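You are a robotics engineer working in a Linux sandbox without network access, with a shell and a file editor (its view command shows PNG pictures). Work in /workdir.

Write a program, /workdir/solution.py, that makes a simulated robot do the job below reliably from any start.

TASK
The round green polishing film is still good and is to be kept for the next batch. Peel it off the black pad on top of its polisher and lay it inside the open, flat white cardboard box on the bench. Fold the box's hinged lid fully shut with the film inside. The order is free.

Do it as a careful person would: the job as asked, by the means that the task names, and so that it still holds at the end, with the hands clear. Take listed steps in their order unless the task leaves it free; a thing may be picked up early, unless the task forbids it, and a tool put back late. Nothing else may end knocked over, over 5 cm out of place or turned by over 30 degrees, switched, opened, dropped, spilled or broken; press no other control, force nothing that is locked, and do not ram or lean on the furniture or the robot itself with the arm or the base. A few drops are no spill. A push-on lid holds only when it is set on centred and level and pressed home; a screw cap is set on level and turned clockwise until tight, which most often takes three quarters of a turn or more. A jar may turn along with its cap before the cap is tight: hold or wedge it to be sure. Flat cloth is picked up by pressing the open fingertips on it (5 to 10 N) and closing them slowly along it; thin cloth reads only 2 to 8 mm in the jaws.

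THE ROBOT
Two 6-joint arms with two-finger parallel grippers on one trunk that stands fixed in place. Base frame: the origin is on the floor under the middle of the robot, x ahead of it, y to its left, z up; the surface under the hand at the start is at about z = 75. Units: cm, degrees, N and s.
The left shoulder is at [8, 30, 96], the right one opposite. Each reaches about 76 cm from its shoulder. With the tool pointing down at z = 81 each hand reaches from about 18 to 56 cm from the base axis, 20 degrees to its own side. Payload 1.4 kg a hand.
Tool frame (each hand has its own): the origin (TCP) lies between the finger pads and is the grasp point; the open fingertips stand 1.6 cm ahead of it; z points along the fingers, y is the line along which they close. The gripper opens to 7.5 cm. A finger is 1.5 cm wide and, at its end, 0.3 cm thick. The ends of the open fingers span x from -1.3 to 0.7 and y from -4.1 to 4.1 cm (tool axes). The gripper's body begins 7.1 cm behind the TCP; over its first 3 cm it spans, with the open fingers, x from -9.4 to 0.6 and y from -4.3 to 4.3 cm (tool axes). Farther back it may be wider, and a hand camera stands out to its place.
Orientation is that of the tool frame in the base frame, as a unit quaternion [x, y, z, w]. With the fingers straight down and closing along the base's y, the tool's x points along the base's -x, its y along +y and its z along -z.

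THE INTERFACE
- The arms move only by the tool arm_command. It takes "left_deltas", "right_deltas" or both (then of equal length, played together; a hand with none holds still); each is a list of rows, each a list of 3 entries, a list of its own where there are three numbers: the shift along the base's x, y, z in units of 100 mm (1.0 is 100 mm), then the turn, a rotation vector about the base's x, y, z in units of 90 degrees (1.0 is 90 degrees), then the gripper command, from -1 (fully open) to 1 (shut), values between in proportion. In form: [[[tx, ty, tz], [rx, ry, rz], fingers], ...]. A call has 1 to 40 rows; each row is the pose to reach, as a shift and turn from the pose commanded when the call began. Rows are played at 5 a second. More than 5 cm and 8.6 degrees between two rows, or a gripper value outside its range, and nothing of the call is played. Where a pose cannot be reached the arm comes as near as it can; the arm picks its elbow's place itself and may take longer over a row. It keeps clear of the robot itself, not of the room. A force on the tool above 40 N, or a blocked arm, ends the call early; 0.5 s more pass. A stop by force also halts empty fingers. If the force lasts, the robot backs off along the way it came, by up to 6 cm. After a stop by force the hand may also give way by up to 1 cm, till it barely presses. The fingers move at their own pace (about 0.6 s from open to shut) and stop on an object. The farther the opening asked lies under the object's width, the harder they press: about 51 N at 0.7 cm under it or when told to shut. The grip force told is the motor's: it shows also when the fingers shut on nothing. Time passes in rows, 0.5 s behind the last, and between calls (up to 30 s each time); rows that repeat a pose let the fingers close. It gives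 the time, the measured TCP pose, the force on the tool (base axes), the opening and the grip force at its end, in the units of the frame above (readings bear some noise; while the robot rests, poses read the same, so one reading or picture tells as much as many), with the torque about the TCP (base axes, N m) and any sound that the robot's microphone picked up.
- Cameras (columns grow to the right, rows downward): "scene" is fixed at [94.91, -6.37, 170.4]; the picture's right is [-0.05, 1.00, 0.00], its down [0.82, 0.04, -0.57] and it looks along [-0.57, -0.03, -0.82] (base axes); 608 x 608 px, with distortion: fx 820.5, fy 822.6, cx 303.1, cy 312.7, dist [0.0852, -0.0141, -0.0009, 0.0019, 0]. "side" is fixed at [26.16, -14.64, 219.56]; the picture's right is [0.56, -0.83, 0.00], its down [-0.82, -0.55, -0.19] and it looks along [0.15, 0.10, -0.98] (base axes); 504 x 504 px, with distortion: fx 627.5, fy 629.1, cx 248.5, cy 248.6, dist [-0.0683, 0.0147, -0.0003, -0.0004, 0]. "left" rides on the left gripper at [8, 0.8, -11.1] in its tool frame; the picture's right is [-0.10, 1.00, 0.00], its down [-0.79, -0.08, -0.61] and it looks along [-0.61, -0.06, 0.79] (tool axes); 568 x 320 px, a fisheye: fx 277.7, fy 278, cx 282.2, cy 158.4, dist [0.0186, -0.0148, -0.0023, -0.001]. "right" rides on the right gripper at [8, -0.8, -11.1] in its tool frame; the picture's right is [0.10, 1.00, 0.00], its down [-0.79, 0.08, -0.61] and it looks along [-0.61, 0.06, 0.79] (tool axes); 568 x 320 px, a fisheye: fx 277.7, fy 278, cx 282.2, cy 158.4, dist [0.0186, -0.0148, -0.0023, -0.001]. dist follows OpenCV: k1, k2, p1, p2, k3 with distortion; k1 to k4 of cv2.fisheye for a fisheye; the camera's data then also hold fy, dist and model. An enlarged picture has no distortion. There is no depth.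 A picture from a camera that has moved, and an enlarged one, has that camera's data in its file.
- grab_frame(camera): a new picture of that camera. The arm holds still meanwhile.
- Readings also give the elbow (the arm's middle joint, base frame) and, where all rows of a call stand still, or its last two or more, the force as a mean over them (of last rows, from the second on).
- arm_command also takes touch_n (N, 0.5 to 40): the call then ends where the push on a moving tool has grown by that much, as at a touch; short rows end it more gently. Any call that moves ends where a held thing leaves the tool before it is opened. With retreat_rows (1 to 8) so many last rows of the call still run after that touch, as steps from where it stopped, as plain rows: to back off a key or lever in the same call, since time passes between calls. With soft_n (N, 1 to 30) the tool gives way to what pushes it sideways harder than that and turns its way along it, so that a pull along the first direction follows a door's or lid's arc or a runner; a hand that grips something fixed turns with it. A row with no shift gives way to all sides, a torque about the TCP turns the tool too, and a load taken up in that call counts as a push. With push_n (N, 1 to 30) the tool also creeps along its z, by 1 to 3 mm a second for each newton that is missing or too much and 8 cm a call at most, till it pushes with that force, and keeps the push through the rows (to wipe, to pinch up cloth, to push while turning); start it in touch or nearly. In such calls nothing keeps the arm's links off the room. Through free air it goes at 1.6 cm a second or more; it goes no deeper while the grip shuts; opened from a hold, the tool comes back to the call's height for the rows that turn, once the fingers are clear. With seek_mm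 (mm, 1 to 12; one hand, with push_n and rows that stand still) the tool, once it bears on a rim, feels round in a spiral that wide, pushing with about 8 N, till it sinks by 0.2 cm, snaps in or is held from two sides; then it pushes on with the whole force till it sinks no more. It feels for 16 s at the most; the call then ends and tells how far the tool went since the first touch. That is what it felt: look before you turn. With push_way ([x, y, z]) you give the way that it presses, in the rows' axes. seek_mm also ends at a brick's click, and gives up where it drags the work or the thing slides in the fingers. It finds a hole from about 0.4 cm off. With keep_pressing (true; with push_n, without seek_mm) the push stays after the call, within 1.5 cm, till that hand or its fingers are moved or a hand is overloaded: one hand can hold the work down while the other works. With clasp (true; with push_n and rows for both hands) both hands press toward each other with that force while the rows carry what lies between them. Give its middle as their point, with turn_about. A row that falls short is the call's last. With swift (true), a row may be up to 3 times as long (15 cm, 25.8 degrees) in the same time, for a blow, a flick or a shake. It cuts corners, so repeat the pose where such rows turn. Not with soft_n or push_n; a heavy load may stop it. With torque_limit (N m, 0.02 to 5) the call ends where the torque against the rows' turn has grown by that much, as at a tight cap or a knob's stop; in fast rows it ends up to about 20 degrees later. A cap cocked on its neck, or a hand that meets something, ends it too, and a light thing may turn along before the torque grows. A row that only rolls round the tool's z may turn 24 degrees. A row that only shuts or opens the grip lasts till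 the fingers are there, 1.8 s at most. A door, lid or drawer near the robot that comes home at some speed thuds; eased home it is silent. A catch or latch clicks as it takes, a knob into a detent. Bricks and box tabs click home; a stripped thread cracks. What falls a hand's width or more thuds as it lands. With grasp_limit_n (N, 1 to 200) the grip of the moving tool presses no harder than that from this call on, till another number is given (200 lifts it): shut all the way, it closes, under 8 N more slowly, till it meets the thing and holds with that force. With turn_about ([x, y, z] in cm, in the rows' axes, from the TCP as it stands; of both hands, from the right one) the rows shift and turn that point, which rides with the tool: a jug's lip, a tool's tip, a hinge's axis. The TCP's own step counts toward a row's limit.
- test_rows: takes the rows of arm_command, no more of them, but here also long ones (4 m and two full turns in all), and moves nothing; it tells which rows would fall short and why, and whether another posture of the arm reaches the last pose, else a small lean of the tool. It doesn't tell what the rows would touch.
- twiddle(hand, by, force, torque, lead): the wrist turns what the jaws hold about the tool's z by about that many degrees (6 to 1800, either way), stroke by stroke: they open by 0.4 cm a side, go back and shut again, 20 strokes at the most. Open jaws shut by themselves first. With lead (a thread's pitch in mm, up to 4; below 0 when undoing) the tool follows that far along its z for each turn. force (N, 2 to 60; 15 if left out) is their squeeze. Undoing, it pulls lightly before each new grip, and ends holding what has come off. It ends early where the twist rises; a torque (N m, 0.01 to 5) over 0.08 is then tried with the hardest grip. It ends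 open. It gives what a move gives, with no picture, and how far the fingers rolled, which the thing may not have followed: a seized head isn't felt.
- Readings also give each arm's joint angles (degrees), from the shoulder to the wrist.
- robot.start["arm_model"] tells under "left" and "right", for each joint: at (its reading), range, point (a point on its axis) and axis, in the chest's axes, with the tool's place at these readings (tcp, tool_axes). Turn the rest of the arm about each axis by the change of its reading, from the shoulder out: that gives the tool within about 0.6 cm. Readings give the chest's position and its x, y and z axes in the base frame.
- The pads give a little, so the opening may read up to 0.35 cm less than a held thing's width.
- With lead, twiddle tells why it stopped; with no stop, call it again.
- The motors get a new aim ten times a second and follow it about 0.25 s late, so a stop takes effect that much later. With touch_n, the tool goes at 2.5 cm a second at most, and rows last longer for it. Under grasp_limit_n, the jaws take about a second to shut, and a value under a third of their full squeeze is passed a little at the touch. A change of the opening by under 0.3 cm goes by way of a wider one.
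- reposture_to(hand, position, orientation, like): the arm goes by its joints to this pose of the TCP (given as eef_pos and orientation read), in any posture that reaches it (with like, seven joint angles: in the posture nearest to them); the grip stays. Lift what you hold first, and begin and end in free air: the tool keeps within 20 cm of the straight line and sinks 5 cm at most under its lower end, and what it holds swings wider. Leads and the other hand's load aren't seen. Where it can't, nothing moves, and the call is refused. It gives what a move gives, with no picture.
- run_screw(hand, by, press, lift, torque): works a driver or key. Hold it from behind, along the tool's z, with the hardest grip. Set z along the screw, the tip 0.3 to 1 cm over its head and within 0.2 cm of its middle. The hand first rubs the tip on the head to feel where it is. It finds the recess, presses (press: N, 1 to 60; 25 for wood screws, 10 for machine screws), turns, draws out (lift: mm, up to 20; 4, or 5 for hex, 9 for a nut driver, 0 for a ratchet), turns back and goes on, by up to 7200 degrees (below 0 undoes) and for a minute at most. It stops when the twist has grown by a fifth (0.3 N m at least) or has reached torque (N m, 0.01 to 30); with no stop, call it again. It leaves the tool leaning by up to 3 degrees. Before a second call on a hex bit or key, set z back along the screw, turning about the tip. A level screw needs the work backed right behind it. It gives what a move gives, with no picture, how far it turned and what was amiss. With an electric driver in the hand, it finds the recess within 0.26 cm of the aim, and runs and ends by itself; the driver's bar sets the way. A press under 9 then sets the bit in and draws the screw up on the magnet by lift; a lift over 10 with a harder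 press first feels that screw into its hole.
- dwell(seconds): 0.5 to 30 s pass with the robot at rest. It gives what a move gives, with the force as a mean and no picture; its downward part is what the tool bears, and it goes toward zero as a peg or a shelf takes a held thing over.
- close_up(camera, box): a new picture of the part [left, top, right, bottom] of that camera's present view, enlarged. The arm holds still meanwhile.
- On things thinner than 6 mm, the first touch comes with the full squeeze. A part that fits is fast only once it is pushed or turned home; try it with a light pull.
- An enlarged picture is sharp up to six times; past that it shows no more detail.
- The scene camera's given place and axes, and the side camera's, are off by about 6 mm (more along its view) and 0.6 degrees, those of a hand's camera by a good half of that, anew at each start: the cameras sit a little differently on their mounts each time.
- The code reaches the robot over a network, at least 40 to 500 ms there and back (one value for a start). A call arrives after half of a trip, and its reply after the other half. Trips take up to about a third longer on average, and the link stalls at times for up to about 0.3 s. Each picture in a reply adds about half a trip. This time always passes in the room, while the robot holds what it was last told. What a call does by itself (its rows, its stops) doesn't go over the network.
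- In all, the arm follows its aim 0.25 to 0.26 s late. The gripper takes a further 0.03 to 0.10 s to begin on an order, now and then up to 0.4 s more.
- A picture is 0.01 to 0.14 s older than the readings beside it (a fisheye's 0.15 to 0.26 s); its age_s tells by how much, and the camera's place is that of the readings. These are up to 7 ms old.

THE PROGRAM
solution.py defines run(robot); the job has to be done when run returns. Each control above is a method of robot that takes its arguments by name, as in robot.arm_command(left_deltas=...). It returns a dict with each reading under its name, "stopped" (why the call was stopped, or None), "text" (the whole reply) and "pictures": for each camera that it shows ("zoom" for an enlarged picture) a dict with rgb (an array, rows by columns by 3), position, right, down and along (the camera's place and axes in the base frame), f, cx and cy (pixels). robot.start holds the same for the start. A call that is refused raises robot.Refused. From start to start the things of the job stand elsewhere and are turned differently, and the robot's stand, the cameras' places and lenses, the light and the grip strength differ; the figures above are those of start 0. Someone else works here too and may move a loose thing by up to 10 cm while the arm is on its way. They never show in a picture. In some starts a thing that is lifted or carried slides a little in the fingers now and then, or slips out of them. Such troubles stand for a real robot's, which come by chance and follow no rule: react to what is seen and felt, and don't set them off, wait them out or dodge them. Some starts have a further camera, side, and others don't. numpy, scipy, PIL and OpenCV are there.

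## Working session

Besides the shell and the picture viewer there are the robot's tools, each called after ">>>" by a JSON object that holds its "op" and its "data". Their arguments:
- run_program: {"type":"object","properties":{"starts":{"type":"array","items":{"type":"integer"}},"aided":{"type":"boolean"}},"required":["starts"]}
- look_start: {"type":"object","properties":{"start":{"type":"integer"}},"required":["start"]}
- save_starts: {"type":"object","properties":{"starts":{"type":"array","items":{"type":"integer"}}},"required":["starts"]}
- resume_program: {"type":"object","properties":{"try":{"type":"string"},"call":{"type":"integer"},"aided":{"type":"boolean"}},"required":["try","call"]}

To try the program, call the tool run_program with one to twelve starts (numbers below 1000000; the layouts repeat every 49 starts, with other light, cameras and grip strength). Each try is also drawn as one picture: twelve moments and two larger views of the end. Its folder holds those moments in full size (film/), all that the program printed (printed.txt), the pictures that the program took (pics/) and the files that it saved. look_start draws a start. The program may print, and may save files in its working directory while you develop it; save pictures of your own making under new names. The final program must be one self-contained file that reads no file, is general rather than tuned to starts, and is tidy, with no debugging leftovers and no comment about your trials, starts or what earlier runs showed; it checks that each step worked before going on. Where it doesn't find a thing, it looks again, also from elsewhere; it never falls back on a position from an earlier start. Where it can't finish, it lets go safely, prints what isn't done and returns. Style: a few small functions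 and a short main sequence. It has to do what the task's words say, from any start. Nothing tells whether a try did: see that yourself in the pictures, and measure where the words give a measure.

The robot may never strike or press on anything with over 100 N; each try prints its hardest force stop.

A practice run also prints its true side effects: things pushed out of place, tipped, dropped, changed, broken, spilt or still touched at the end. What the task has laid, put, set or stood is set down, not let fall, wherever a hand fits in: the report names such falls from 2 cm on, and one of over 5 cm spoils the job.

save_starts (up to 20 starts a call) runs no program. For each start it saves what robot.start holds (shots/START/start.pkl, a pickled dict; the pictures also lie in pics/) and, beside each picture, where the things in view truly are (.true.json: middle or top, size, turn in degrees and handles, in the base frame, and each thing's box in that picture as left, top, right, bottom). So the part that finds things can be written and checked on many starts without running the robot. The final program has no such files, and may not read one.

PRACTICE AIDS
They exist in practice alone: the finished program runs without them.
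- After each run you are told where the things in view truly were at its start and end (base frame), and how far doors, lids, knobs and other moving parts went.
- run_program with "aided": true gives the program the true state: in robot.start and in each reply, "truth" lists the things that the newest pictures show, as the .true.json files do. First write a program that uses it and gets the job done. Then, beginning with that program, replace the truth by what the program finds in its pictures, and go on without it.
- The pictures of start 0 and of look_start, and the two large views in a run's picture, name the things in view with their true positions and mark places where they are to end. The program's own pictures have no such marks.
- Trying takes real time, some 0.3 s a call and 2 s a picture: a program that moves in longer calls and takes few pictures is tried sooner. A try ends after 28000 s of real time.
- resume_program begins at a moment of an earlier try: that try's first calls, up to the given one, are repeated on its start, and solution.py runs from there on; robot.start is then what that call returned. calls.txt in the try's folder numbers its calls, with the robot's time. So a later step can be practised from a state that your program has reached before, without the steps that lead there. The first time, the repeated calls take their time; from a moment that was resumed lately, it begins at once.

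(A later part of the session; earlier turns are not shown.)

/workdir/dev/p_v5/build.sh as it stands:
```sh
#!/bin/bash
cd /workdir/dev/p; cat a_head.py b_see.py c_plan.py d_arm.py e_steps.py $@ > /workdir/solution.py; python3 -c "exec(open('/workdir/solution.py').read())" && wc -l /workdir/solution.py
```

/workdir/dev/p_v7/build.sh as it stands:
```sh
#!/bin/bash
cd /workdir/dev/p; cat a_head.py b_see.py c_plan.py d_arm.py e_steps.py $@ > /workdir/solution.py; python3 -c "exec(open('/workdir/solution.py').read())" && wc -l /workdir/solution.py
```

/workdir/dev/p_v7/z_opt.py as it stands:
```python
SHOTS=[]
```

>>> {"op": "run_program", "data": {"starts": [4907,4917,4923,4927,4935,4948,4950,4978], "aided": true}}

```text
start 4907: the program ran to its end; ended at 767 s after 423 calls; force stops 0; side effects: none; picture: runs/069_start4907/film.png
truly, at the start (base frame, cm): polishing film middle [61.8, 3.1, 101.9]; lapping film box middle [31.4, 4.7, 75.7], turned -179.0 degrees; film box lid middle [31.7, -6.4, 82.3], turned to 125.0 degrees (shut 0.0, open 125.0); waste water tub middle [41.0, -28.5, 80.0], turned -90.0 degrees; bottle cap middle [46.3, 21.7, 90.2], turned -70.0 degrees; water bottle middle [46.3, 21.7, 82.8], turned -70.0 degrees; masking tape roll middle [49.4, 32.3, 76.0], turned -60.0 degrees; start key middle [45.4, 46.2, 87.0], slid to -0.0 (shut 0.0, open 0.1); mains switch middle [43.4, 43.4, 78.5], turned to 12.0 degrees (shut -12.0, open 12.0); clear key middle [45.4, 48.4, 87.0], slid to -0.0 (shut 0.0, open 0.1); bottle cap middle [56.0, -40.5, 90.2], turned -70.0 degrees; water bottle middle [56.0, -40.5, 82.8], turned -70.0 degrees; jog key middle [45.4, 50.6, 87.0], slid to -0.0 (shut 0.0, open 0.1); front right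 clamp lever middle [49.7, 42.4, 104.3], turned to 112.0 degrees (shut 0.0, open 115.0); mode key middle [46.1, 8.7, 87.0], slid to -0.0 (shut 0.0, open 0.1); down key middle [45.4, 52.9, 87.0], slid to -0.0 (shut 0.0, open 0.1)
truly, at the end (base frame, cm): polishing film middle [61.4, 2.8, 101.9]; lapping film box middle [31.4, 4.7, 75.7], turned -179.0 degrees; film box lid middle [31.7, -6.4, 82.3], turned to 125.0 degrees (shut 0.0, open 125.0); rubber polishing pad middle [61.9, 2.9, 101.6], turned -90.0 degrees; platen middle [61.8, 3.1, 100.8], turned to 0.2 degrees (shut 0.0, open 360.0); front right clamp lever middle [51.9, -7.9, 104.3], turned to 0.0 degrees (shut 0.0, open 115.0); front left clamp lever middle [51.4, 13.6, 104.3], turned to 0.0 degrees (shut 0.0, open 115.0); back right clamp lever middle [70.1, -8.1, 104.3], turned to 0.0 degrees (shut 0.0, open 115.0); back left clamp lever middle [70.8, 13.4, 104.3], turned to 0.0 degrees (shut 0.0, open 115.0); second fibre polisher middle [58.6, 2.8, 91.2], turned -91.0 degrees; jog key middle [46.0, 2.0, 87.0], slid to -0.0 (shut 0.0, open 0.1); down key middle [46.0, 4.2, 87.0], slid to -0.0 (shut 0.0, open 0.1); clear key middle [45.9, -0.3, 87.0], slid to -0.0 (shut 0.0, open 0.1); up key middle [46.0, 6.5, 87.0], slid to -0.0 (shut 0.0, open 0.1); start key middle [45.9, -2.5, 87.0], slid to -0.0 (shut 0.0, open 0.1); mode key middle [46.1, 8.7, 87.0], slid to -0.0 (shut 0.0, open 0.1)
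truly, parts that move: film box lid turns from 0 (shut) to 125 (open) degrees: 125 at the start, 125 to 125 on the way, 125 at the end; start key slides from 0 (shut) to 1 (open) mm: -0 at the start, -0 to -0 on the way, -0 at the end; mains switch turns from -12 (shut) to 12 (open) degrees: 12 at the start, 12 to 12 on the way, 12 at the end; clear key slides from 0 (shut) to 1 (open) mm: -0 at the start, -0 to -0 on the way, -0 at the end; jog key slides from 0 (shut) to 1 (open) mm: -0 at the start, -0 to -0 on the way, -0 at the end; front right clamp lever turns from 0 (shut) to 115 (open) degrees: 112 at the start, 0 to 112 on the way, 0 at the end; mode key slides from 0 (shut) to 1 (open) mm: -0 at the start, -0 to -0 on the way, -0 at the end; down key slides from 0 (shut) to 1 (open) mm: -0 at the start, -0 to -0 on the way, -0 at the end
Not done: the film is not in the box and the lid is not shut (end of experiment).

start 4917: the program ran to its end; ended at 692 s after 389 calls; force stops 0; side effects: none; picture: runs/069_start4917/film.png
truly, at the start (base frame, cm): polishing film middle [66.8, -6.9, 101.9]; lapping film box middle [38.4, -14.7, 75.7], turned 178.0 degrees; film box lid middle [38.1, -25.3, 82.6], turned to 120.9 degrees (shut 0.0, open 125.0); waste water tub middle [46.0, -38.5, 80.0], turned -90.0 degrees; short-tailed cable coil middle [32.4, 42.3, 76.1], turned -90.0 degrees; mains switch middle [48.9, -15.2, 78.5], turned to 12.0 degrees (shut -12.0, open 12.0); mains switch middle [48.4, 33.4, 78.5], turned to 12.0 degrees (shut -12.0, open 12.0); start key middle [50.4, 36.2, 87.0], slid to -0.0 (shut 0.0, open 0.1); start key middle [50.9, -12.5, 87.0], slid to -0.0 (shut 0.0, open 0.1); clear key middle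 [50.4, 38.4, 87.0], slid to -0.0 (shut 0.0, open 0.1); jog key middle [50.4, 40.6, 87.0], slid to -0.0 (shut 0.0, open 0.1); clear key middle [50.9, -10.3, 87.0], slid to -0.0 (shut 0.0, open 0.1); down key middle [50.4, 42.9, 87.0], slid to -0.0 (shut 0.0, open 0.1); jog key middle [51.0, -8.0, 87.0], slid to -0.0 (shut 0.0, open 0.1); up key middle [50.4, 45.1, 87.0], slid to -0.0 (shut 0.0, open 0.1); front right clamp lever middle [56.9, -17.9, 104.3], turned to 0.0 degrees (shut 0.0, open 115.0)
truly, at the end (base frame, cm): polishing film middle [66.6, -6.3, 101.9]; lapping film box middle [38.4, -14.7, 75.7], turned 178.0 degrees; film box lid middle [38.1, -25.3, 82.6], turned to 120.9 degrees (shut 0.0, open 125.0); rubber polishing pad middle [66.9, -6.9, 101.6], turned -90.0 degrees; platen middle [66.8, -6.9, 100.8], turned to -0.0 degrees (shut 0.0, open 360.0); platen crank middle [66.1, -7.2, 100.0], turned to 0.0 degrees (shut 0.0, open 360.0); front right clamp lever middle [56.9, -17.9, 104.3], turned to 0.0 degrees (shut 0.0, open 115.0); front left clamp lever middle [56.4, 3.6, 104.3], turned to 0.0 degrees (shut 0.0, open 115.0); back right clamp lever middle [75.1, -18.1, 104.3], turned to 0.0 degrees (shut 0.0, open 115.0); back left clamp lever middle [75.8, 3.4, 104.3], turned to 0.0 degrees (shut 0.0, open 115.0); second fibre polisher middle [63.6, -7.2, 91.2], turned -91.0 degrees; jog key middle [51.0, -8.0, 87.0], slid to -0.0 (shut 0.0, open 0.1); down key middle [51.0, -5.8, 87.0], slid to -0.0 (shut 0.0, open 0.1); clear key middle [50.9, -10.3, 87.0], slid to -0.0 (shut 0.0, open 0.1); up key middle [51.0, -3.5, 87.0], slid to -0.0 (shut 0.0, open 0.1); start key middle [50.9, -12.5, 87.0], slid to -0.0 (shut 0.0, open 0.1)
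truly, parts that move: film box lid turns from 0 (shut) to 125 (open) degrees: 120.9 at the start, 120.9 to 120.9 on the way, 120.9 at the end; mains switch turns from -12 (shut) to 12 (open) degrees: 12 at the start, 12 to 12 on the way, 12 at the end; mains switch turns from -12 (shut) to 12 (open) degrees: 12 at the start, 12 to 12 on the way, 12 at the end; start key slides from 0 (shut) to 1 (open) mm: -0 at the start, -0 to -0 on the way, -0 at the end; clear key slides from 0 (shut) to 1 (open) mm: -0 at the start, -0 to -0 on the way, -0 at the end; jog key slides from 0 (shut) to 1 (open) mm: -0 at the start, -0 to -0 on the way, -0 at the end; down key slides from 0 (shut) to 1 (open) mm: -0 at the start, -0 to -0 on the way, -0 at the end; up key slides from 0 (shut) to 1 (open) mm: -0 at the start, -0 to -0 on the way, -0 at the end
Not done: the film is not in the box and the lid is not shut (end of experiment).

start 4923: the program ran to its end; ended at 700 s after 413 calls; force stops 0; side effects: none; picture: runs/069_start4923/film.png
truly, at the start (base frame, cm): polishing film middle [66.8, 3.1, 101.9]; lapping film box middle [38.9, -3.7, 75.7], turned -165.0 degrees; film box lid middle [41.8, -14.4, 82.3], turned to 125.0 degrees (shut 0.0, open 125.0); waste water tub middle [46.0, -28.5, 80.0], turned -90.0 degrees; bottle cap middle [51.3, 21.7, 90.2], turned -70.0 degrees; water bottle middle [51.3, 21.7, 82.8], turned -70.0 degrees; mains switch middle [48.4, 43.4, 78.5], turned to 12.0 degrees (shut -12.0, open 12.0); masking tape roll middle [54.4, 32.3, 76.0], turned -60.0 degrees; start key middle [50.4, 46.2, 87.0], slid to -0.0 (shut 0.0, open 0.1); clear key middle [50.4, 48.4, 87.0], slid to -0.0 (shut 0.0, open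 0.1); jog key middle [50.4, 50.6, 87.0], slid to -0.0 (shut 0.0, open 0.1); bottle cap middle [61.0, -40.5, 90.2], turned -70.0 degrees; mode key middle [51.1, 8.7, 87.0], slid to -0.0 (shut 0.0, open 0.1); water bottle middle [61.0, -40.5, 82.8], turned -70.0 degrees; front right clamp lever middle [54.7, 42.4, 104.3], turned to 112.0 degrees (shut 0.0, open 115.0); down key middle [50.4, 52.9, 87.0], slid to -0.0 (shut 0.0, open 0.1)
truly, at the end (base frame, cm): polishing film middle [66.6, 2.6, 101.9]; lapping film box middle [38.9, -3.7, 75.7], turned -165.0 degrees; film box lid middle [41.8, -14.4, 82.3], turned to 125.0 degrees (shut 0.0, open 125.0); rubber polishing pad middle [66.9, 3.0, 101.6], turned -90.0 degrees; platen middle [66.8, 3.1, 100.8], turned to 0.1 degrees (shut 0.0, open 360.0); front right clamp lever middle [56.9, -7.9, 104.3], turned to 0.0 degrees (shut 0.0, open 115.0); front left clamp lever middle [56.4, 13.6, 104.3], turned to 0.0 degrees (shut 0.0, open 115.0); back right clamp lever middle [75.1, -8.1, 104.3], turned to 0.0 degrees (shut 0.0, open 115.0); back left clamp lever middle [75.8, 13.4, 104.3], turned to 0.0 degrees (shut 0.0, open 115.0); second fibre polisher middle [63.6, 2.8, 91.2], turned -91.0 degrees; jog key middle [51.0, 2.0, 87.0], slid to -0.0 (shut 0.0, open 0.1); clear key middle [50.9, -0.3, 87.0], slid to -0.0 (shut 0.0, open 0.1); down key middle [51.0, 4.2, 87.0], slid to -0.0 (shut 0.0, open 0.1); start key middle [50.9, -2.5, 87.0], slid to -0.0 (shut 0.0, open 0.1); up key middle [51.0, 6.5, 87.0], slid to -0.0 (shut 0.0, open 0.1); mode key middle [51.1, 8.7, 87.0], slid to -0.0 (shut 0.0, open 0.1)
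truly, parts that move: film box lid turns from 0 (shut) to 125 (open) degrees: 125 at the start, 125 to 125 on the way, 125 at the end; mains switch turns from -12 (shut) to 12 (open) degrees: 12 at the start, 12 to 12 on the way, 12 at the end; start key slides from 0 (shut) to 1 (open) mm: -0 at the start, -0 to -0 on the way, -0 at the end; clear key slides from 0 (shut) to 1 (open) mm: -0 at the start, -0 to -0 on the way, -0 at the end; jog key slides from 0 (shut) to 1 (open) mm: -0 at the start, -0 to -0 on the way, -0 at the end; mode key slides from 0 (shut) to 1 (open) mm: -0 at the start, -0 to -0 on the way, -0 at the end; front right clamp lever turns from 0 (shut) to 115 (open) degrees: 112 at the start, 0 to 112 on the way, 0 at the end; down key slides from 0 (shut) to 1 (open) mm: -0 at the start, -0 to -0 on the way, -0 at the end
Not done: the film is not in the box and the lid is not shut (end of experiment).

start 4927: the program ran to its end; ended at 709 s after 371 calls; force stops 0; side effects: none; picture: runs/069_start4927/film.png
truly, at the start (base frame, cm): polishing film middle [66.8, 3.1, 101.9]; lapping film box middle [37.7, 6.3, 75.7], turned 157.0 degrees; film box lid middle [33.4, -3.9, 82.3], turned to 125.0 degrees (shut 0.0, open 125.0); waste water tub middle [46.0, -28.5, 80.0], turned -90.0 degrees; bottle cap middle [51.3, 21.7, 90.2], turned -70.0 degrees; water bottle middle [51.3, 21.7, 82.8], turned -70.0 degrees; mains switch middle [48.4, 43.4, 78.5], turned to 12.0 degrees (shut -12.0, open 12.0); masking tape roll middle [54.4, 32.3, 76.0], turned -60.0 degrees; start key middle [50.4, 46.2, 87.0], slid to -0.0 (shut 0.0, open 0.1); clear key middle [50.4, 48.4, 87.0], slid to -0.0 (shut 0.0, open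 0.1); jog key middle [50.4, 50.6, 87.0], slid to -0.0 (shut 0.0, open 0.1); bottle cap middle [61.0, -40.5, 90.2], turned -70.0 degrees; mode key middle [51.1, 8.7, 87.0], slid to -0.0 (shut 0.0, open 0.1); water bottle middle [61.0, -40.5, 82.8], turned -70.0 degrees; front right clamp lever middle [54.7, 42.4, 104.3], turned to 112.0 degrees (shut 0.0, open 115.0); down key middle [50.4, 52.9, 87.0], slid to -0.0 (shut 0.0, open 0.1)
truly, at the end (base frame, cm): polishing film middle [66.6, 2.5, 101.9]; lapping film box middle [37.7, 6.3, 75.7], turned 157.0 degrees; film box lid middle [33.4, -3.9, 82.3], turned to 125.0 degrees (shut 0.0, open 125.0); rubber polishing pad middle [67.0, 3.0, 101.6], turned -90.0 degrees; platen middle [66.8, 3.1, 100.8], turned to 0.2 degrees (shut 0.0, open 360.0); front right clamp lever middle [56.9, -7.9, 104.3], turned to 0.0 degrees (shut 0.0, open 115.0); front left clamp lever middle [56.4, 13.6, 104.3], turned to 0.0 degrees (shut 0.0, open 115.0); back right clamp lever middle [75.1, -8.1, 104.3], turned to 0.0 degrees (shut 0.0, open 115.0); back left clamp lever middle [75.8, 13.4, 104.3], turned to 0.0 degrees (shut 0.0, open 115.0); second fibre polisher middle [63.6, 2.8, 91.2], turned -91.0 degrees; jog key middle [51.0, 2.0, 87.0], slid to -0.0 (shut 0.0, open 0.1); down key middle [51.0, 4.2, 87.0], slid to -0.0 (shut 0.0, open 0.1); clear key middle [50.9, -0.3, 87.0], slid to -0.0 (shut 0.0, open 0.1); up key middle [51.0, 6.5, 87.0], slid to -0.0 (shut 0.0, open 0.1); start key middle [50.9, -2.5, 87.0], slid to -0.0 (shut 0.0, open 0.1); mode key middle [51.1, 8.7, 87.0], slid to -0.0 (shut 0.0, open 0.1)
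truly, parts that move: film box lid turns from 0 (shut) to 125 (open) degrees: 125 at the start, 125 to 125 on the way, 125 at the end; mains switch turns from -12 (shut) to 12 (open) degrees: 12 at the start, 12 to 12 on the way, 12 at the end; start key slides from 0 (shut) to 1 (open) mm: -0 at the start, -0 to -0 on the way, -0 at the end; clear key slides from 0 (shut) to 1 (open) mm: -0 at the start, -0 to -0 on the way, -0 at the end; jog key slides from 0 (shut) to 1 (open) mm: -0 at the start, -0 to -0 on the way, -0 at the end; mode key slides from 0 (shut) to 1 (open) mm: -0 at the start, -0 to -0 on the way, -0 at the end; front right clamp lever turns from 0 (shut) to 115 (open) degrees: 112 at the start, 0 to 112 on the way, 0 at the end; down key slides from 0 (shut) to 1 (open) mm: -0 at the start, -0 to -0 on the way, -0 at the end
Not done: the film is not in the box and the lid is not shut (end of experiment).

start 4935: the program ran to its end; ended at 720 s after 382 calls; force stops 0; side effects: none; picture: runs/069_start4935/film.png
truly, at the start (base frame, cm): polishing film middle [66.8, -11.9, 101.9]; lapping film box middle [37.6, -2.9, 75.7], turned -12.0 degrees; film box lid middle [39.9, 7.9, 82.3], turned to 125.0 degrees (shut 0.0, open 125.0); short-tailed cable coil middle [32.4, 37.3, 76.1], turned -90.0 degrees; mains switch middle [48.9, -20.2, 78.5], turned to 12.0 degrees (shut -12.0, open 12.0); start key middle [50.9, -17.5, 87.0], slid to -0.0 (shut 0.0, open 0.1); waste water tub middle [46.0, -43.5, 80.0], turned -90.0 degrees; clear key middle [50.9, -15.3, 87.0], slid to -0.0 (shut 0.0, open 0.1); start key middle [50.4, 31.2, 87.0], slid to -0.0 (shut 0.0, open 0.1); clear key middle [50.4, 33.4, 87.0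], slid to -0.0 (shut 0.0, open 0.1); jog key middle [51.0, -13.0, 87.0], slid to -0.0 (shut 0.0, open 0.1); jog key middle [50.4, 35.6, 87.0], slid to -0.0 (shut 0.0, open 0.1); mains switch middle [48.4, 28.4, 78.5], turned to 12.0 degrees (shut -12.0, open 12.0); down key middle [50.4, 37.9, 87.0], slid to -0.0 (shut 0.0, open 0.1); up key middle [50.4, 40.1, 87.0], slid to -0.0 (shut 0.0, open 0.1); down key middle [51.0, -10.8, 87.0], slid to -0.0 (shut 0.0, open 0.1)
truly, at the end (base frame, cm): polishing film middle [66.6, -11.4, 101.9]; lapping film box middle [37.6, -2.9, 75.7], turned -12.0 degrees; film box lid middle [39.9, 7.9, 82.3], turned to 125.0 degrees (shut 0.0, open 125.0); rubber polishing pad middle [66.9, -11.9, 101.6], turned -91.0 degrees; platen middle [66.8, -11.9, 100.8], turned to 0.0 degrees (shut 0.0, open 360.0); platen crank middle [66.1, -12.2, 100.0], turned to -0.0 degrees (shut 0.0, open 360.0); front left clamp lever middle [56.4, -1.4, 104.3], turned to 0.0 degrees (shut 0.0, open 115.0); front right clamp lever middle [56.9, -22.9, 104.3], turned to 0.0 degrees (shut 0.0, open 115.0); back left clamp lever middle [75.8, -1.6, 104.3], turned to 0.0 degrees (shut 0.0, open 115.0); back right clamp lever middle [75.1, -23.1, 104.3], turned to 0.0 degrees (shut 0.0, open 115.0); second fibre polisher middle [63.6, -12.2, 91.2], turned -91.0 degrees; down key middle [51.0, -10.8, 87.0], slid to -0.0 (shut 0.0, open 0.1); jog key middle [51.0, -13.0, 87.0], slid to -0.0 (shut 0.0, open 0.1); up key middle [51.0, -8.5, 87.0], slid to -0.0 (shut 0.0, open 0.1); clear key middle [50.9, -15.3, 87.0], slid to -0.0 (shut 0.0, open 0.1); mode key middle [51.1, -6.3, 87.0], slid to -0.0 (shut 0.0, open 0.1)
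truly, parts that move: film box lid turns from 0 (shut) to 125 (open) degrees: 125 at the start, 125 to 125 on the way, 125 at the end; mains switch turns from -12 (shut) to 12 (open) degrees: 12 at the start, 12 to 12 on the way, 12 at the end; start key slides from 0 (shut) to 1 (open) mm: -0 at the start, -0 to -0 on the way, -0 at the end; clear key slides from 0 (shut) to 1 (open) mm: -0 at the start, -0 to -0 on the way, -0 at the end; jog key slides from 0 (shut) to 1 (open) mm: -0 at the start, -0 to -0 on the way, -0 at the end; mains switch turns from -12 (shut) to 12 (open) degrees: 12 at the start, 12 to 12 on the way, 12 at the end; down key slides from 0 (shut) to 1 (open) mm: -0 at the start, -0 to -0 on the way, -0 at the end; up key slides from 0 (shut) to 1 (open) mm: -0 at the start, -0 to -0 on the way, -0 at the end
Not done: the film is not in the box and the lid is not shut (end of experiment).

start 4948: the program ran to its end; ended at 677 s after 395 calls; force stops 0; side effects: none; picture: runs/069_start4948/film.png
truly, at the start (base frame, cm): polishing film middle [61.8, -6.9, 101.9]; lapping film box middle [30.6, -8.3, 75.7], turned -2.0 degrees; film box lid middle [31.1, 2.8, 82.3], turned to 125.0 degrees (shut 0.0, open 125.0); waste water tub middle [41.0, -38.5, 80.0], turned -90.0 degrees; start key middle [45.4, 36.2, 87.0], slid to -0.0 (shut 0.0, open 0.1); mains switch middle [43.4, 33.4, 78.5], turned to 12.0 degrees (shut -12.0, open 12.0); clear key middle [45.4, 38.4, 87.0], slid to -0.0 (shut 0.0, open 0.1); short-tailed cable coil middle [27.4, 42.3, 76.1], turned -90.0 degrees; mains switch middle [43.9, -15.2, 78.5], turned to 12.0 degrees (shut -12.0, open 12.0); start key middle [45.9, -12.5,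 87.0], slid to -0.0 (shut 0.0, open 0.1); clear key middle [45.9, -10.3, 87.0], slid to -0.0 (shut 0.0, open 0.1); jog key middle [46.0, -8.0, 87.0], slid to -0.0 (shut 0.0, open 0.1); front right clamp lever middle [51.9, -17.9, 104.3], turned to 0.0 degrees (shut 0.0, open 115.0); masking tape roll middle [49.4, 22.3, 76.0], turned -60.0 degrees; bottle cap middle [46.3, 11.7, 90.2], turned -70.0 degrees; down key middle [46.0, -5.8, 87.0], slid to -0.0 (shut 0.0, open 0.1)
truly, at the end (base frame, cm): polishing film middle [61.4, -6.5, 101.9]; lapping film box middle [30.6, -8.3, 75.7], turned -2.0 degrees; film box lid middle [31.1, 2.8, 82.3], turned to 125.0 degrees (shut 0.0, open 125.0); rubber polishing pad middle [62.1, -6.8, 101.6], turned -91.0 degrees; platen middle [61.8, -6.9, 100.8], turned to 0.0 degrees (shut 0.0, open 360.0); platen crank middle [61.1, -7.2, 100.0], turned to -0.0 degrees (shut 0.0, open 360.0); front left clamp lever middle [51.4, 3.6, 104.3], turned to 0.0 degrees (shut 0.0, open 115.0); front right clamp lever middle [51.9, -17.9, 104.3], turned to 0.0 degrees (shut 0.0, open 115.0); back left clamp lever middle [70.8, 3.4, 104.3], turned to 0.0 degrees (shut 0.0, open 115.0); back right clamp lever middle [70.1, -18.1, 104.3], turned to 0.0 degrees (shut 0.0, open 115.0); second fibre polisher middle [58.6, -7.2, 91.2], turned -91.0 degrees; down key middle [46.0, -5.8, 87.0], slid to -0.0 (shut 0.0, open 0.1); up key middle [46.0, -3.5, 87.0], slid to -0.0 (shut 0.0, open 0.1); jog key middle [46.0, -8.0, 87.0], slid to -0.0 (shut 0.0, open 0.1); mode key middle [46.1, -1.3, 87.0], slid to -0.0 (shut 0.0, open 0.1); clear key middle [45.9, -10.3, 87.0], slid to -0.0 (shut 0.0, open 0.1)
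truly, parts that move: film box lid turns from 0 (shut) to 125 (open) degrees: 125 at the start, 125 to 125 on the way, 125 at the end; start key slides from 0 (shut) to 1 (open) mm: -0 at the start, -0 to -0 on the way, -0 at the end; mains switch turns from -12 (shut) to 12 (open) degrees: 12 at the start, 12 to 12 on the way, 12 at the end; clear key slides from 0 (shut) to 1 (open) mm: -0 at the start, -0 to -0 on the way, -0 at the end; mains switch turns from -12 (shut) to 12 (open) degrees: 12 at the start, 12 to 12 on the way, 12 at the end; jog key slides from 0 (shut) to 1 (open) mm: -0 at the start, -0 to -0 on the way, -0 at the end; front right clamp lever turns from 0 (shut) to 115 (open) degrees: 0 at the start, 0 to 0 on the way, 0 at the end; down key slides from 0 (shut) to 1 (open) mm: -0 at the start, -0 to -0 on the way, -0 at the end
Not done: the film is not in the box and the lid is not shut (end of experiment).

start 4950: the program ran to its end; ended at 702 s after 402 calls; force stops 0; side effects: none; picture: runs/069_start4950/film.png
truly, at the start (base frame, cm): polishing film middle [66.8, 8.1, 101.9]; lapping film box middle [39.3, 0.6, 75.7], turned 174.0 degrees; film box lid middle [38.1, -10.4, 82.3], turned to 125.0 degrees (shut 0.0, open 125.0); bottle cap middle [51.3, 26.7, 90.2], turned -70.0 degrees; waste water tub middle [46.0, -23.5, 80.0], turned -90.0 degrees; water bottle middle [51.3, 26.7, 82.8], turned -70.0 degrees; mode key middle [51.1, 13.7, 87.0], slid to -0.0 (shut 0.0, open 0.1); masking tape roll middle [54.4, 37.3, 76.0], turned -60.0 degrees; up key middle [51.0, 11.5, 87.0], slid to -0.0 (shut 0.0, open 0.1); bottle cap middle [61.0, -35.5, 90.2], turned -70.0 degrees; mains switch middle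 [48.4, 48.4, 78.5], turned to 12.0 degrees (shut -12.0, open 12.0); water bottle middle [61.0, -35.5, 82.8], turned -70.0 degrees; start key middle [50.4, 51.2, 87.0], slid to -0.0 (shut 0.0, open 0.1); down key middle [51.0, 9.2, 87.0], slid to -0.0 (shut 0.0, open 0.1); clear key middle [50.4, 53.4, 87.0], slid to -0.0 (shut 0.0, open 0.1); front left clamp lever middle [56.4, 18.6, 104.3], turned to 0.0 degrees (shut 0.0, open 115.0)
truly, at the end (base frame, cm): polishing film middle [66.8, 7.6, 101.9]; lapping film box middle [39.3, 0.6, 75.7], turned 174.0 degrees; film box lid middle [38.1, -10.4, 82.3], turned to 125.0 degrees (shut 0.0, open 125.0); rubber polishing pad middle [67.0, 8.0, 101.6], turned -90.0 degrees; platen middle [66.8, 8.1, 100.8], turned to 0.2 degrees (shut 0.0, open 360.0); front right clamp lever middle [56.9, -2.9, 104.3], turned to 0.0 degrees (shut 0.0, open 115.0); front left clamp lever middle [56.4, 18.6, 104.3], turned to 0.0 degrees (shut 0.0, open 115.0); back right clamp lever middle [75.1, -3.1, 104.3], turned to 0.0 degrees (shut 0.0, open 115.0); back left clamp lever middle [75.8, 18.4, 104.3], turned to 0.0 degrees (shut 0.0, open 115.0); second fibre polisher middle [63.6, 7.8, 91.2], turned -91.0 degrees; jog key middle [51.0, 7.0, 87.0], slid to -0.0 (shut 0.0, open 0.1); down key middle [51.0, 9.2, 87.0], slid to -0.0 (shut 0.0, open 0.1); clear key middle [50.9, 4.7, 87.0], slid to -0.0 (shut 0.0, open 0.1); up key middle [51.0, 11.5, 87.0], slid to -0.0 (shut 0.0, open 0.1); start key middle [50.9, 2.5, 87.0], slid to -0.0 (shut 0.0, open 0.1); mode key middle [51.1, 13.7, 87.0], slid to -0.0 (shut 0.0, open 0.1)
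truly, parts that move: film box lid turns from 0 (shut) to 125 (open) degrees: 125 at the start, 125 to 125 on the way, 125 at the end; mode key slides from 0 (shut) to 1 (open) mm: -0 at the start, -0 to -0 on the way, -0 at the end; up key slides from 0 (shut) to 1 (open) mm: -0 at the start, -0 to -0 on the way, -0 at the end; mains switch turns from -12 (shut) to 12 (open) degrees: 12 at the start, 12 to 12 on the way, 12 at the end; start key slides from 0 (shut) to 1 (open) mm: -0 at the start, -0 to -0 on the way, -0 at the end; down key slides from 0 (shut) to 1 (open) mm: -0 at the start, -0 to -0 on the way, -0 at the end; clear key slides from 0 (shut) to 1 (open) mm: -0 at the start, -0 to -0 on the way, -0 at the end; front left clamp lever turns from 0 (shut) to 115 (open) degrees: 0 at the start, 0 to 0 on the way, 0 at the end
Not done: the film is not in the box and the lid is not shut (end of experiment).

start 4978: the program ran to its end; ended at 712 s after 397 calls; force stops 0; side effects: none; picture: runs/069_start4978/film.png
truly, at the start (base frame, cm): polishing film middle [66.8, -1.9, 101.9]; lapping film box middle [35.3, -0.8, 75.7], turned -180.0 degrees; film box lid middle [35.4, -11.9, 82.3], turned to 125.0 degrees (shut 0.0, open 125.0); waste water tub middle [46.0, -33.5, 80.0], turned -90.0 degrees; bottle cap middle [51.3, 16.7, 90.2], turned -70.0 degrees; jog key middle [50.4, 45.6, 87.0], slid to -0.0 (shut 0.0, open 0.1); water bottle middle [51.3, 16.7, 82.8], turned -70.0 degrees; masking tape roll middle [54.4, 27.3, 76.0], turned -60.0 degrees; down key middle [50.4, 47.9, 87.0], slid to -0.0 (shut 0.0, open 0.1); short-tailed cable coil middle [32.4, 47.3, 76.1], turned -90.0 degrees; up key middle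 [50.4, 50.1, 87.0], slid to -0.0 (shut 0.0, open 0.1); front right clamp lever middle [54.7, 37.4, 104.3], turned to 112.0 degrees (shut 0.0, open 115.0); mains switch middle [48.9, -10.2, 78.5], turned to 12.0 degrees (shut -12.0, open 12.0); mode key middle [50.4, 52.4, 87.0], slid to -0.0 (shut 0.0, open 0.1); start key middle [50.9, -7.5, 87.0], slid to -0.0 (shut 0.0, open 0.1); bottle cap middle [61.0, -45.5, 90.2], turned -70.0 degrees
truly, at the end (base frame, cm): polishing film middle [66.6, -1.4, 101.9]; lapping film box middle [35.3, -0.8, 75.7], turned -180.0 degrees; film box lid middle [35.4, -11.9, 82.3], turned to 125.0 degrees (shut 0.0, open 125.0); rubber polishing pad middle [66.9, -1.9, 101.6], turned -91.0 degrees; platen middle [66.8, -1.9, 100.8], turned to -0.0 degrees (shut 0.0, open 360.0); platen crank middle [66.1, -2.2, 100.0], turned to 0.0 degrees (shut 0.0, open 360.0); front right clamp lever middle [56.9, -12.9, 104.3], turned to 0.0 degrees (shut 0.0, open 115.0); front left clamp lever middle [56.4, 8.6, 104.3], turned to 0.0 degrees (shut 0.0, open 115.0); back right clamp lever middle [75.1, -13.1, 104.3], turned to 0.0 degrees (shut 0.0, open 115.0); back left clamp lever middle [75.8, 8.4, 104.3], turned to 0.0 degrees (shut 0.0, open 115.0); second fibre polisher middle [63.6, -2.2, 91.2], turned -91.0 degrees; jog key middle [51.0, -3.0, 87.0], slid to -0.0 (shut 0.0, open 0.1); down key middle [51.0, -0.8, 87.0], slid to -0.0 (shut 0.0, open 0.1); clear key middle [50.9, -5.3, 87.0], slid to -0.0 (shut 0.0, open 0.1); up key middle [51.0, 1.5, 87.0], slid to -0.0 (shut 0.0, open 0.1); start key middle [50.9, -7.5, 87.0], slid to -0.0 (shut 0.0, open 0.1)
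truly, parts that move: film box lid turns from 0 (shut) to 125 (open) degrees: 125 at the start, 125 to 125 on the way, 125 at the end; jog key slides from 0 (shut) to 1 (open) mm: -0 at the start, -0 to -0 on the way, -0 at the end; down key slides from 0 (shut) to 1 (open) mm: -0 at the start, -0 to -0 on the way, -0 at the end; up key slides from 0 (shut) to 1 (open) mm: -0 at the start, -0 to -0 on the way, -0 at the end; front right clamp lever turns from 0 (shut) to 115 (open) degrees: 112 at the start, 0 to 112 on the way, 0 at the end; mains switch turns from -12 (shut) to 12 (open) degrees: 12 at the start, 12 to 12 on the way, 12 at the end; mode key slides from 0 (shut) to 1 (open) mm: -0 at the start, -0 to -0 on the way, -0 at the end; start key slides from 0 (shut) to 1 (open) mm: -0 at the start, -0 to -0 on the way, -0 at the end
Not done: the film is not in the box and the lid is not shut (end of experiment).
```

```bash
cd /workdir; cp dev/solution_v7_clean.py solution.py; for d in runs/069_*; do echo "$d $(grep -c '^EXP' $d/log.txt) $(grep -c CLING $d/log.txt)"; done; grep -h "CLING\|^REM\|!!" runs/069_*/log.txt | cut -c1-130
```

```text
runs/069_start4907 56 0
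runs/069_start4917 56 0
runs/069_start4923 56 0
runs/069_start4927 56 0
runs/069_start4935 56 0
runs/069_start4948 56 0
runs/069_start4950 56 0
runs/069_start4978 56 0
```

```bash
cd /workdir/dev/p; printf 'COUNT=90\nSETS=[(70,0,1.4,0)]\n' > z_set.py && ./build.sh z_dbg.py z_opt.py x_many3.py z_set.py
```

```text
1065 /workdir/solution.py
```

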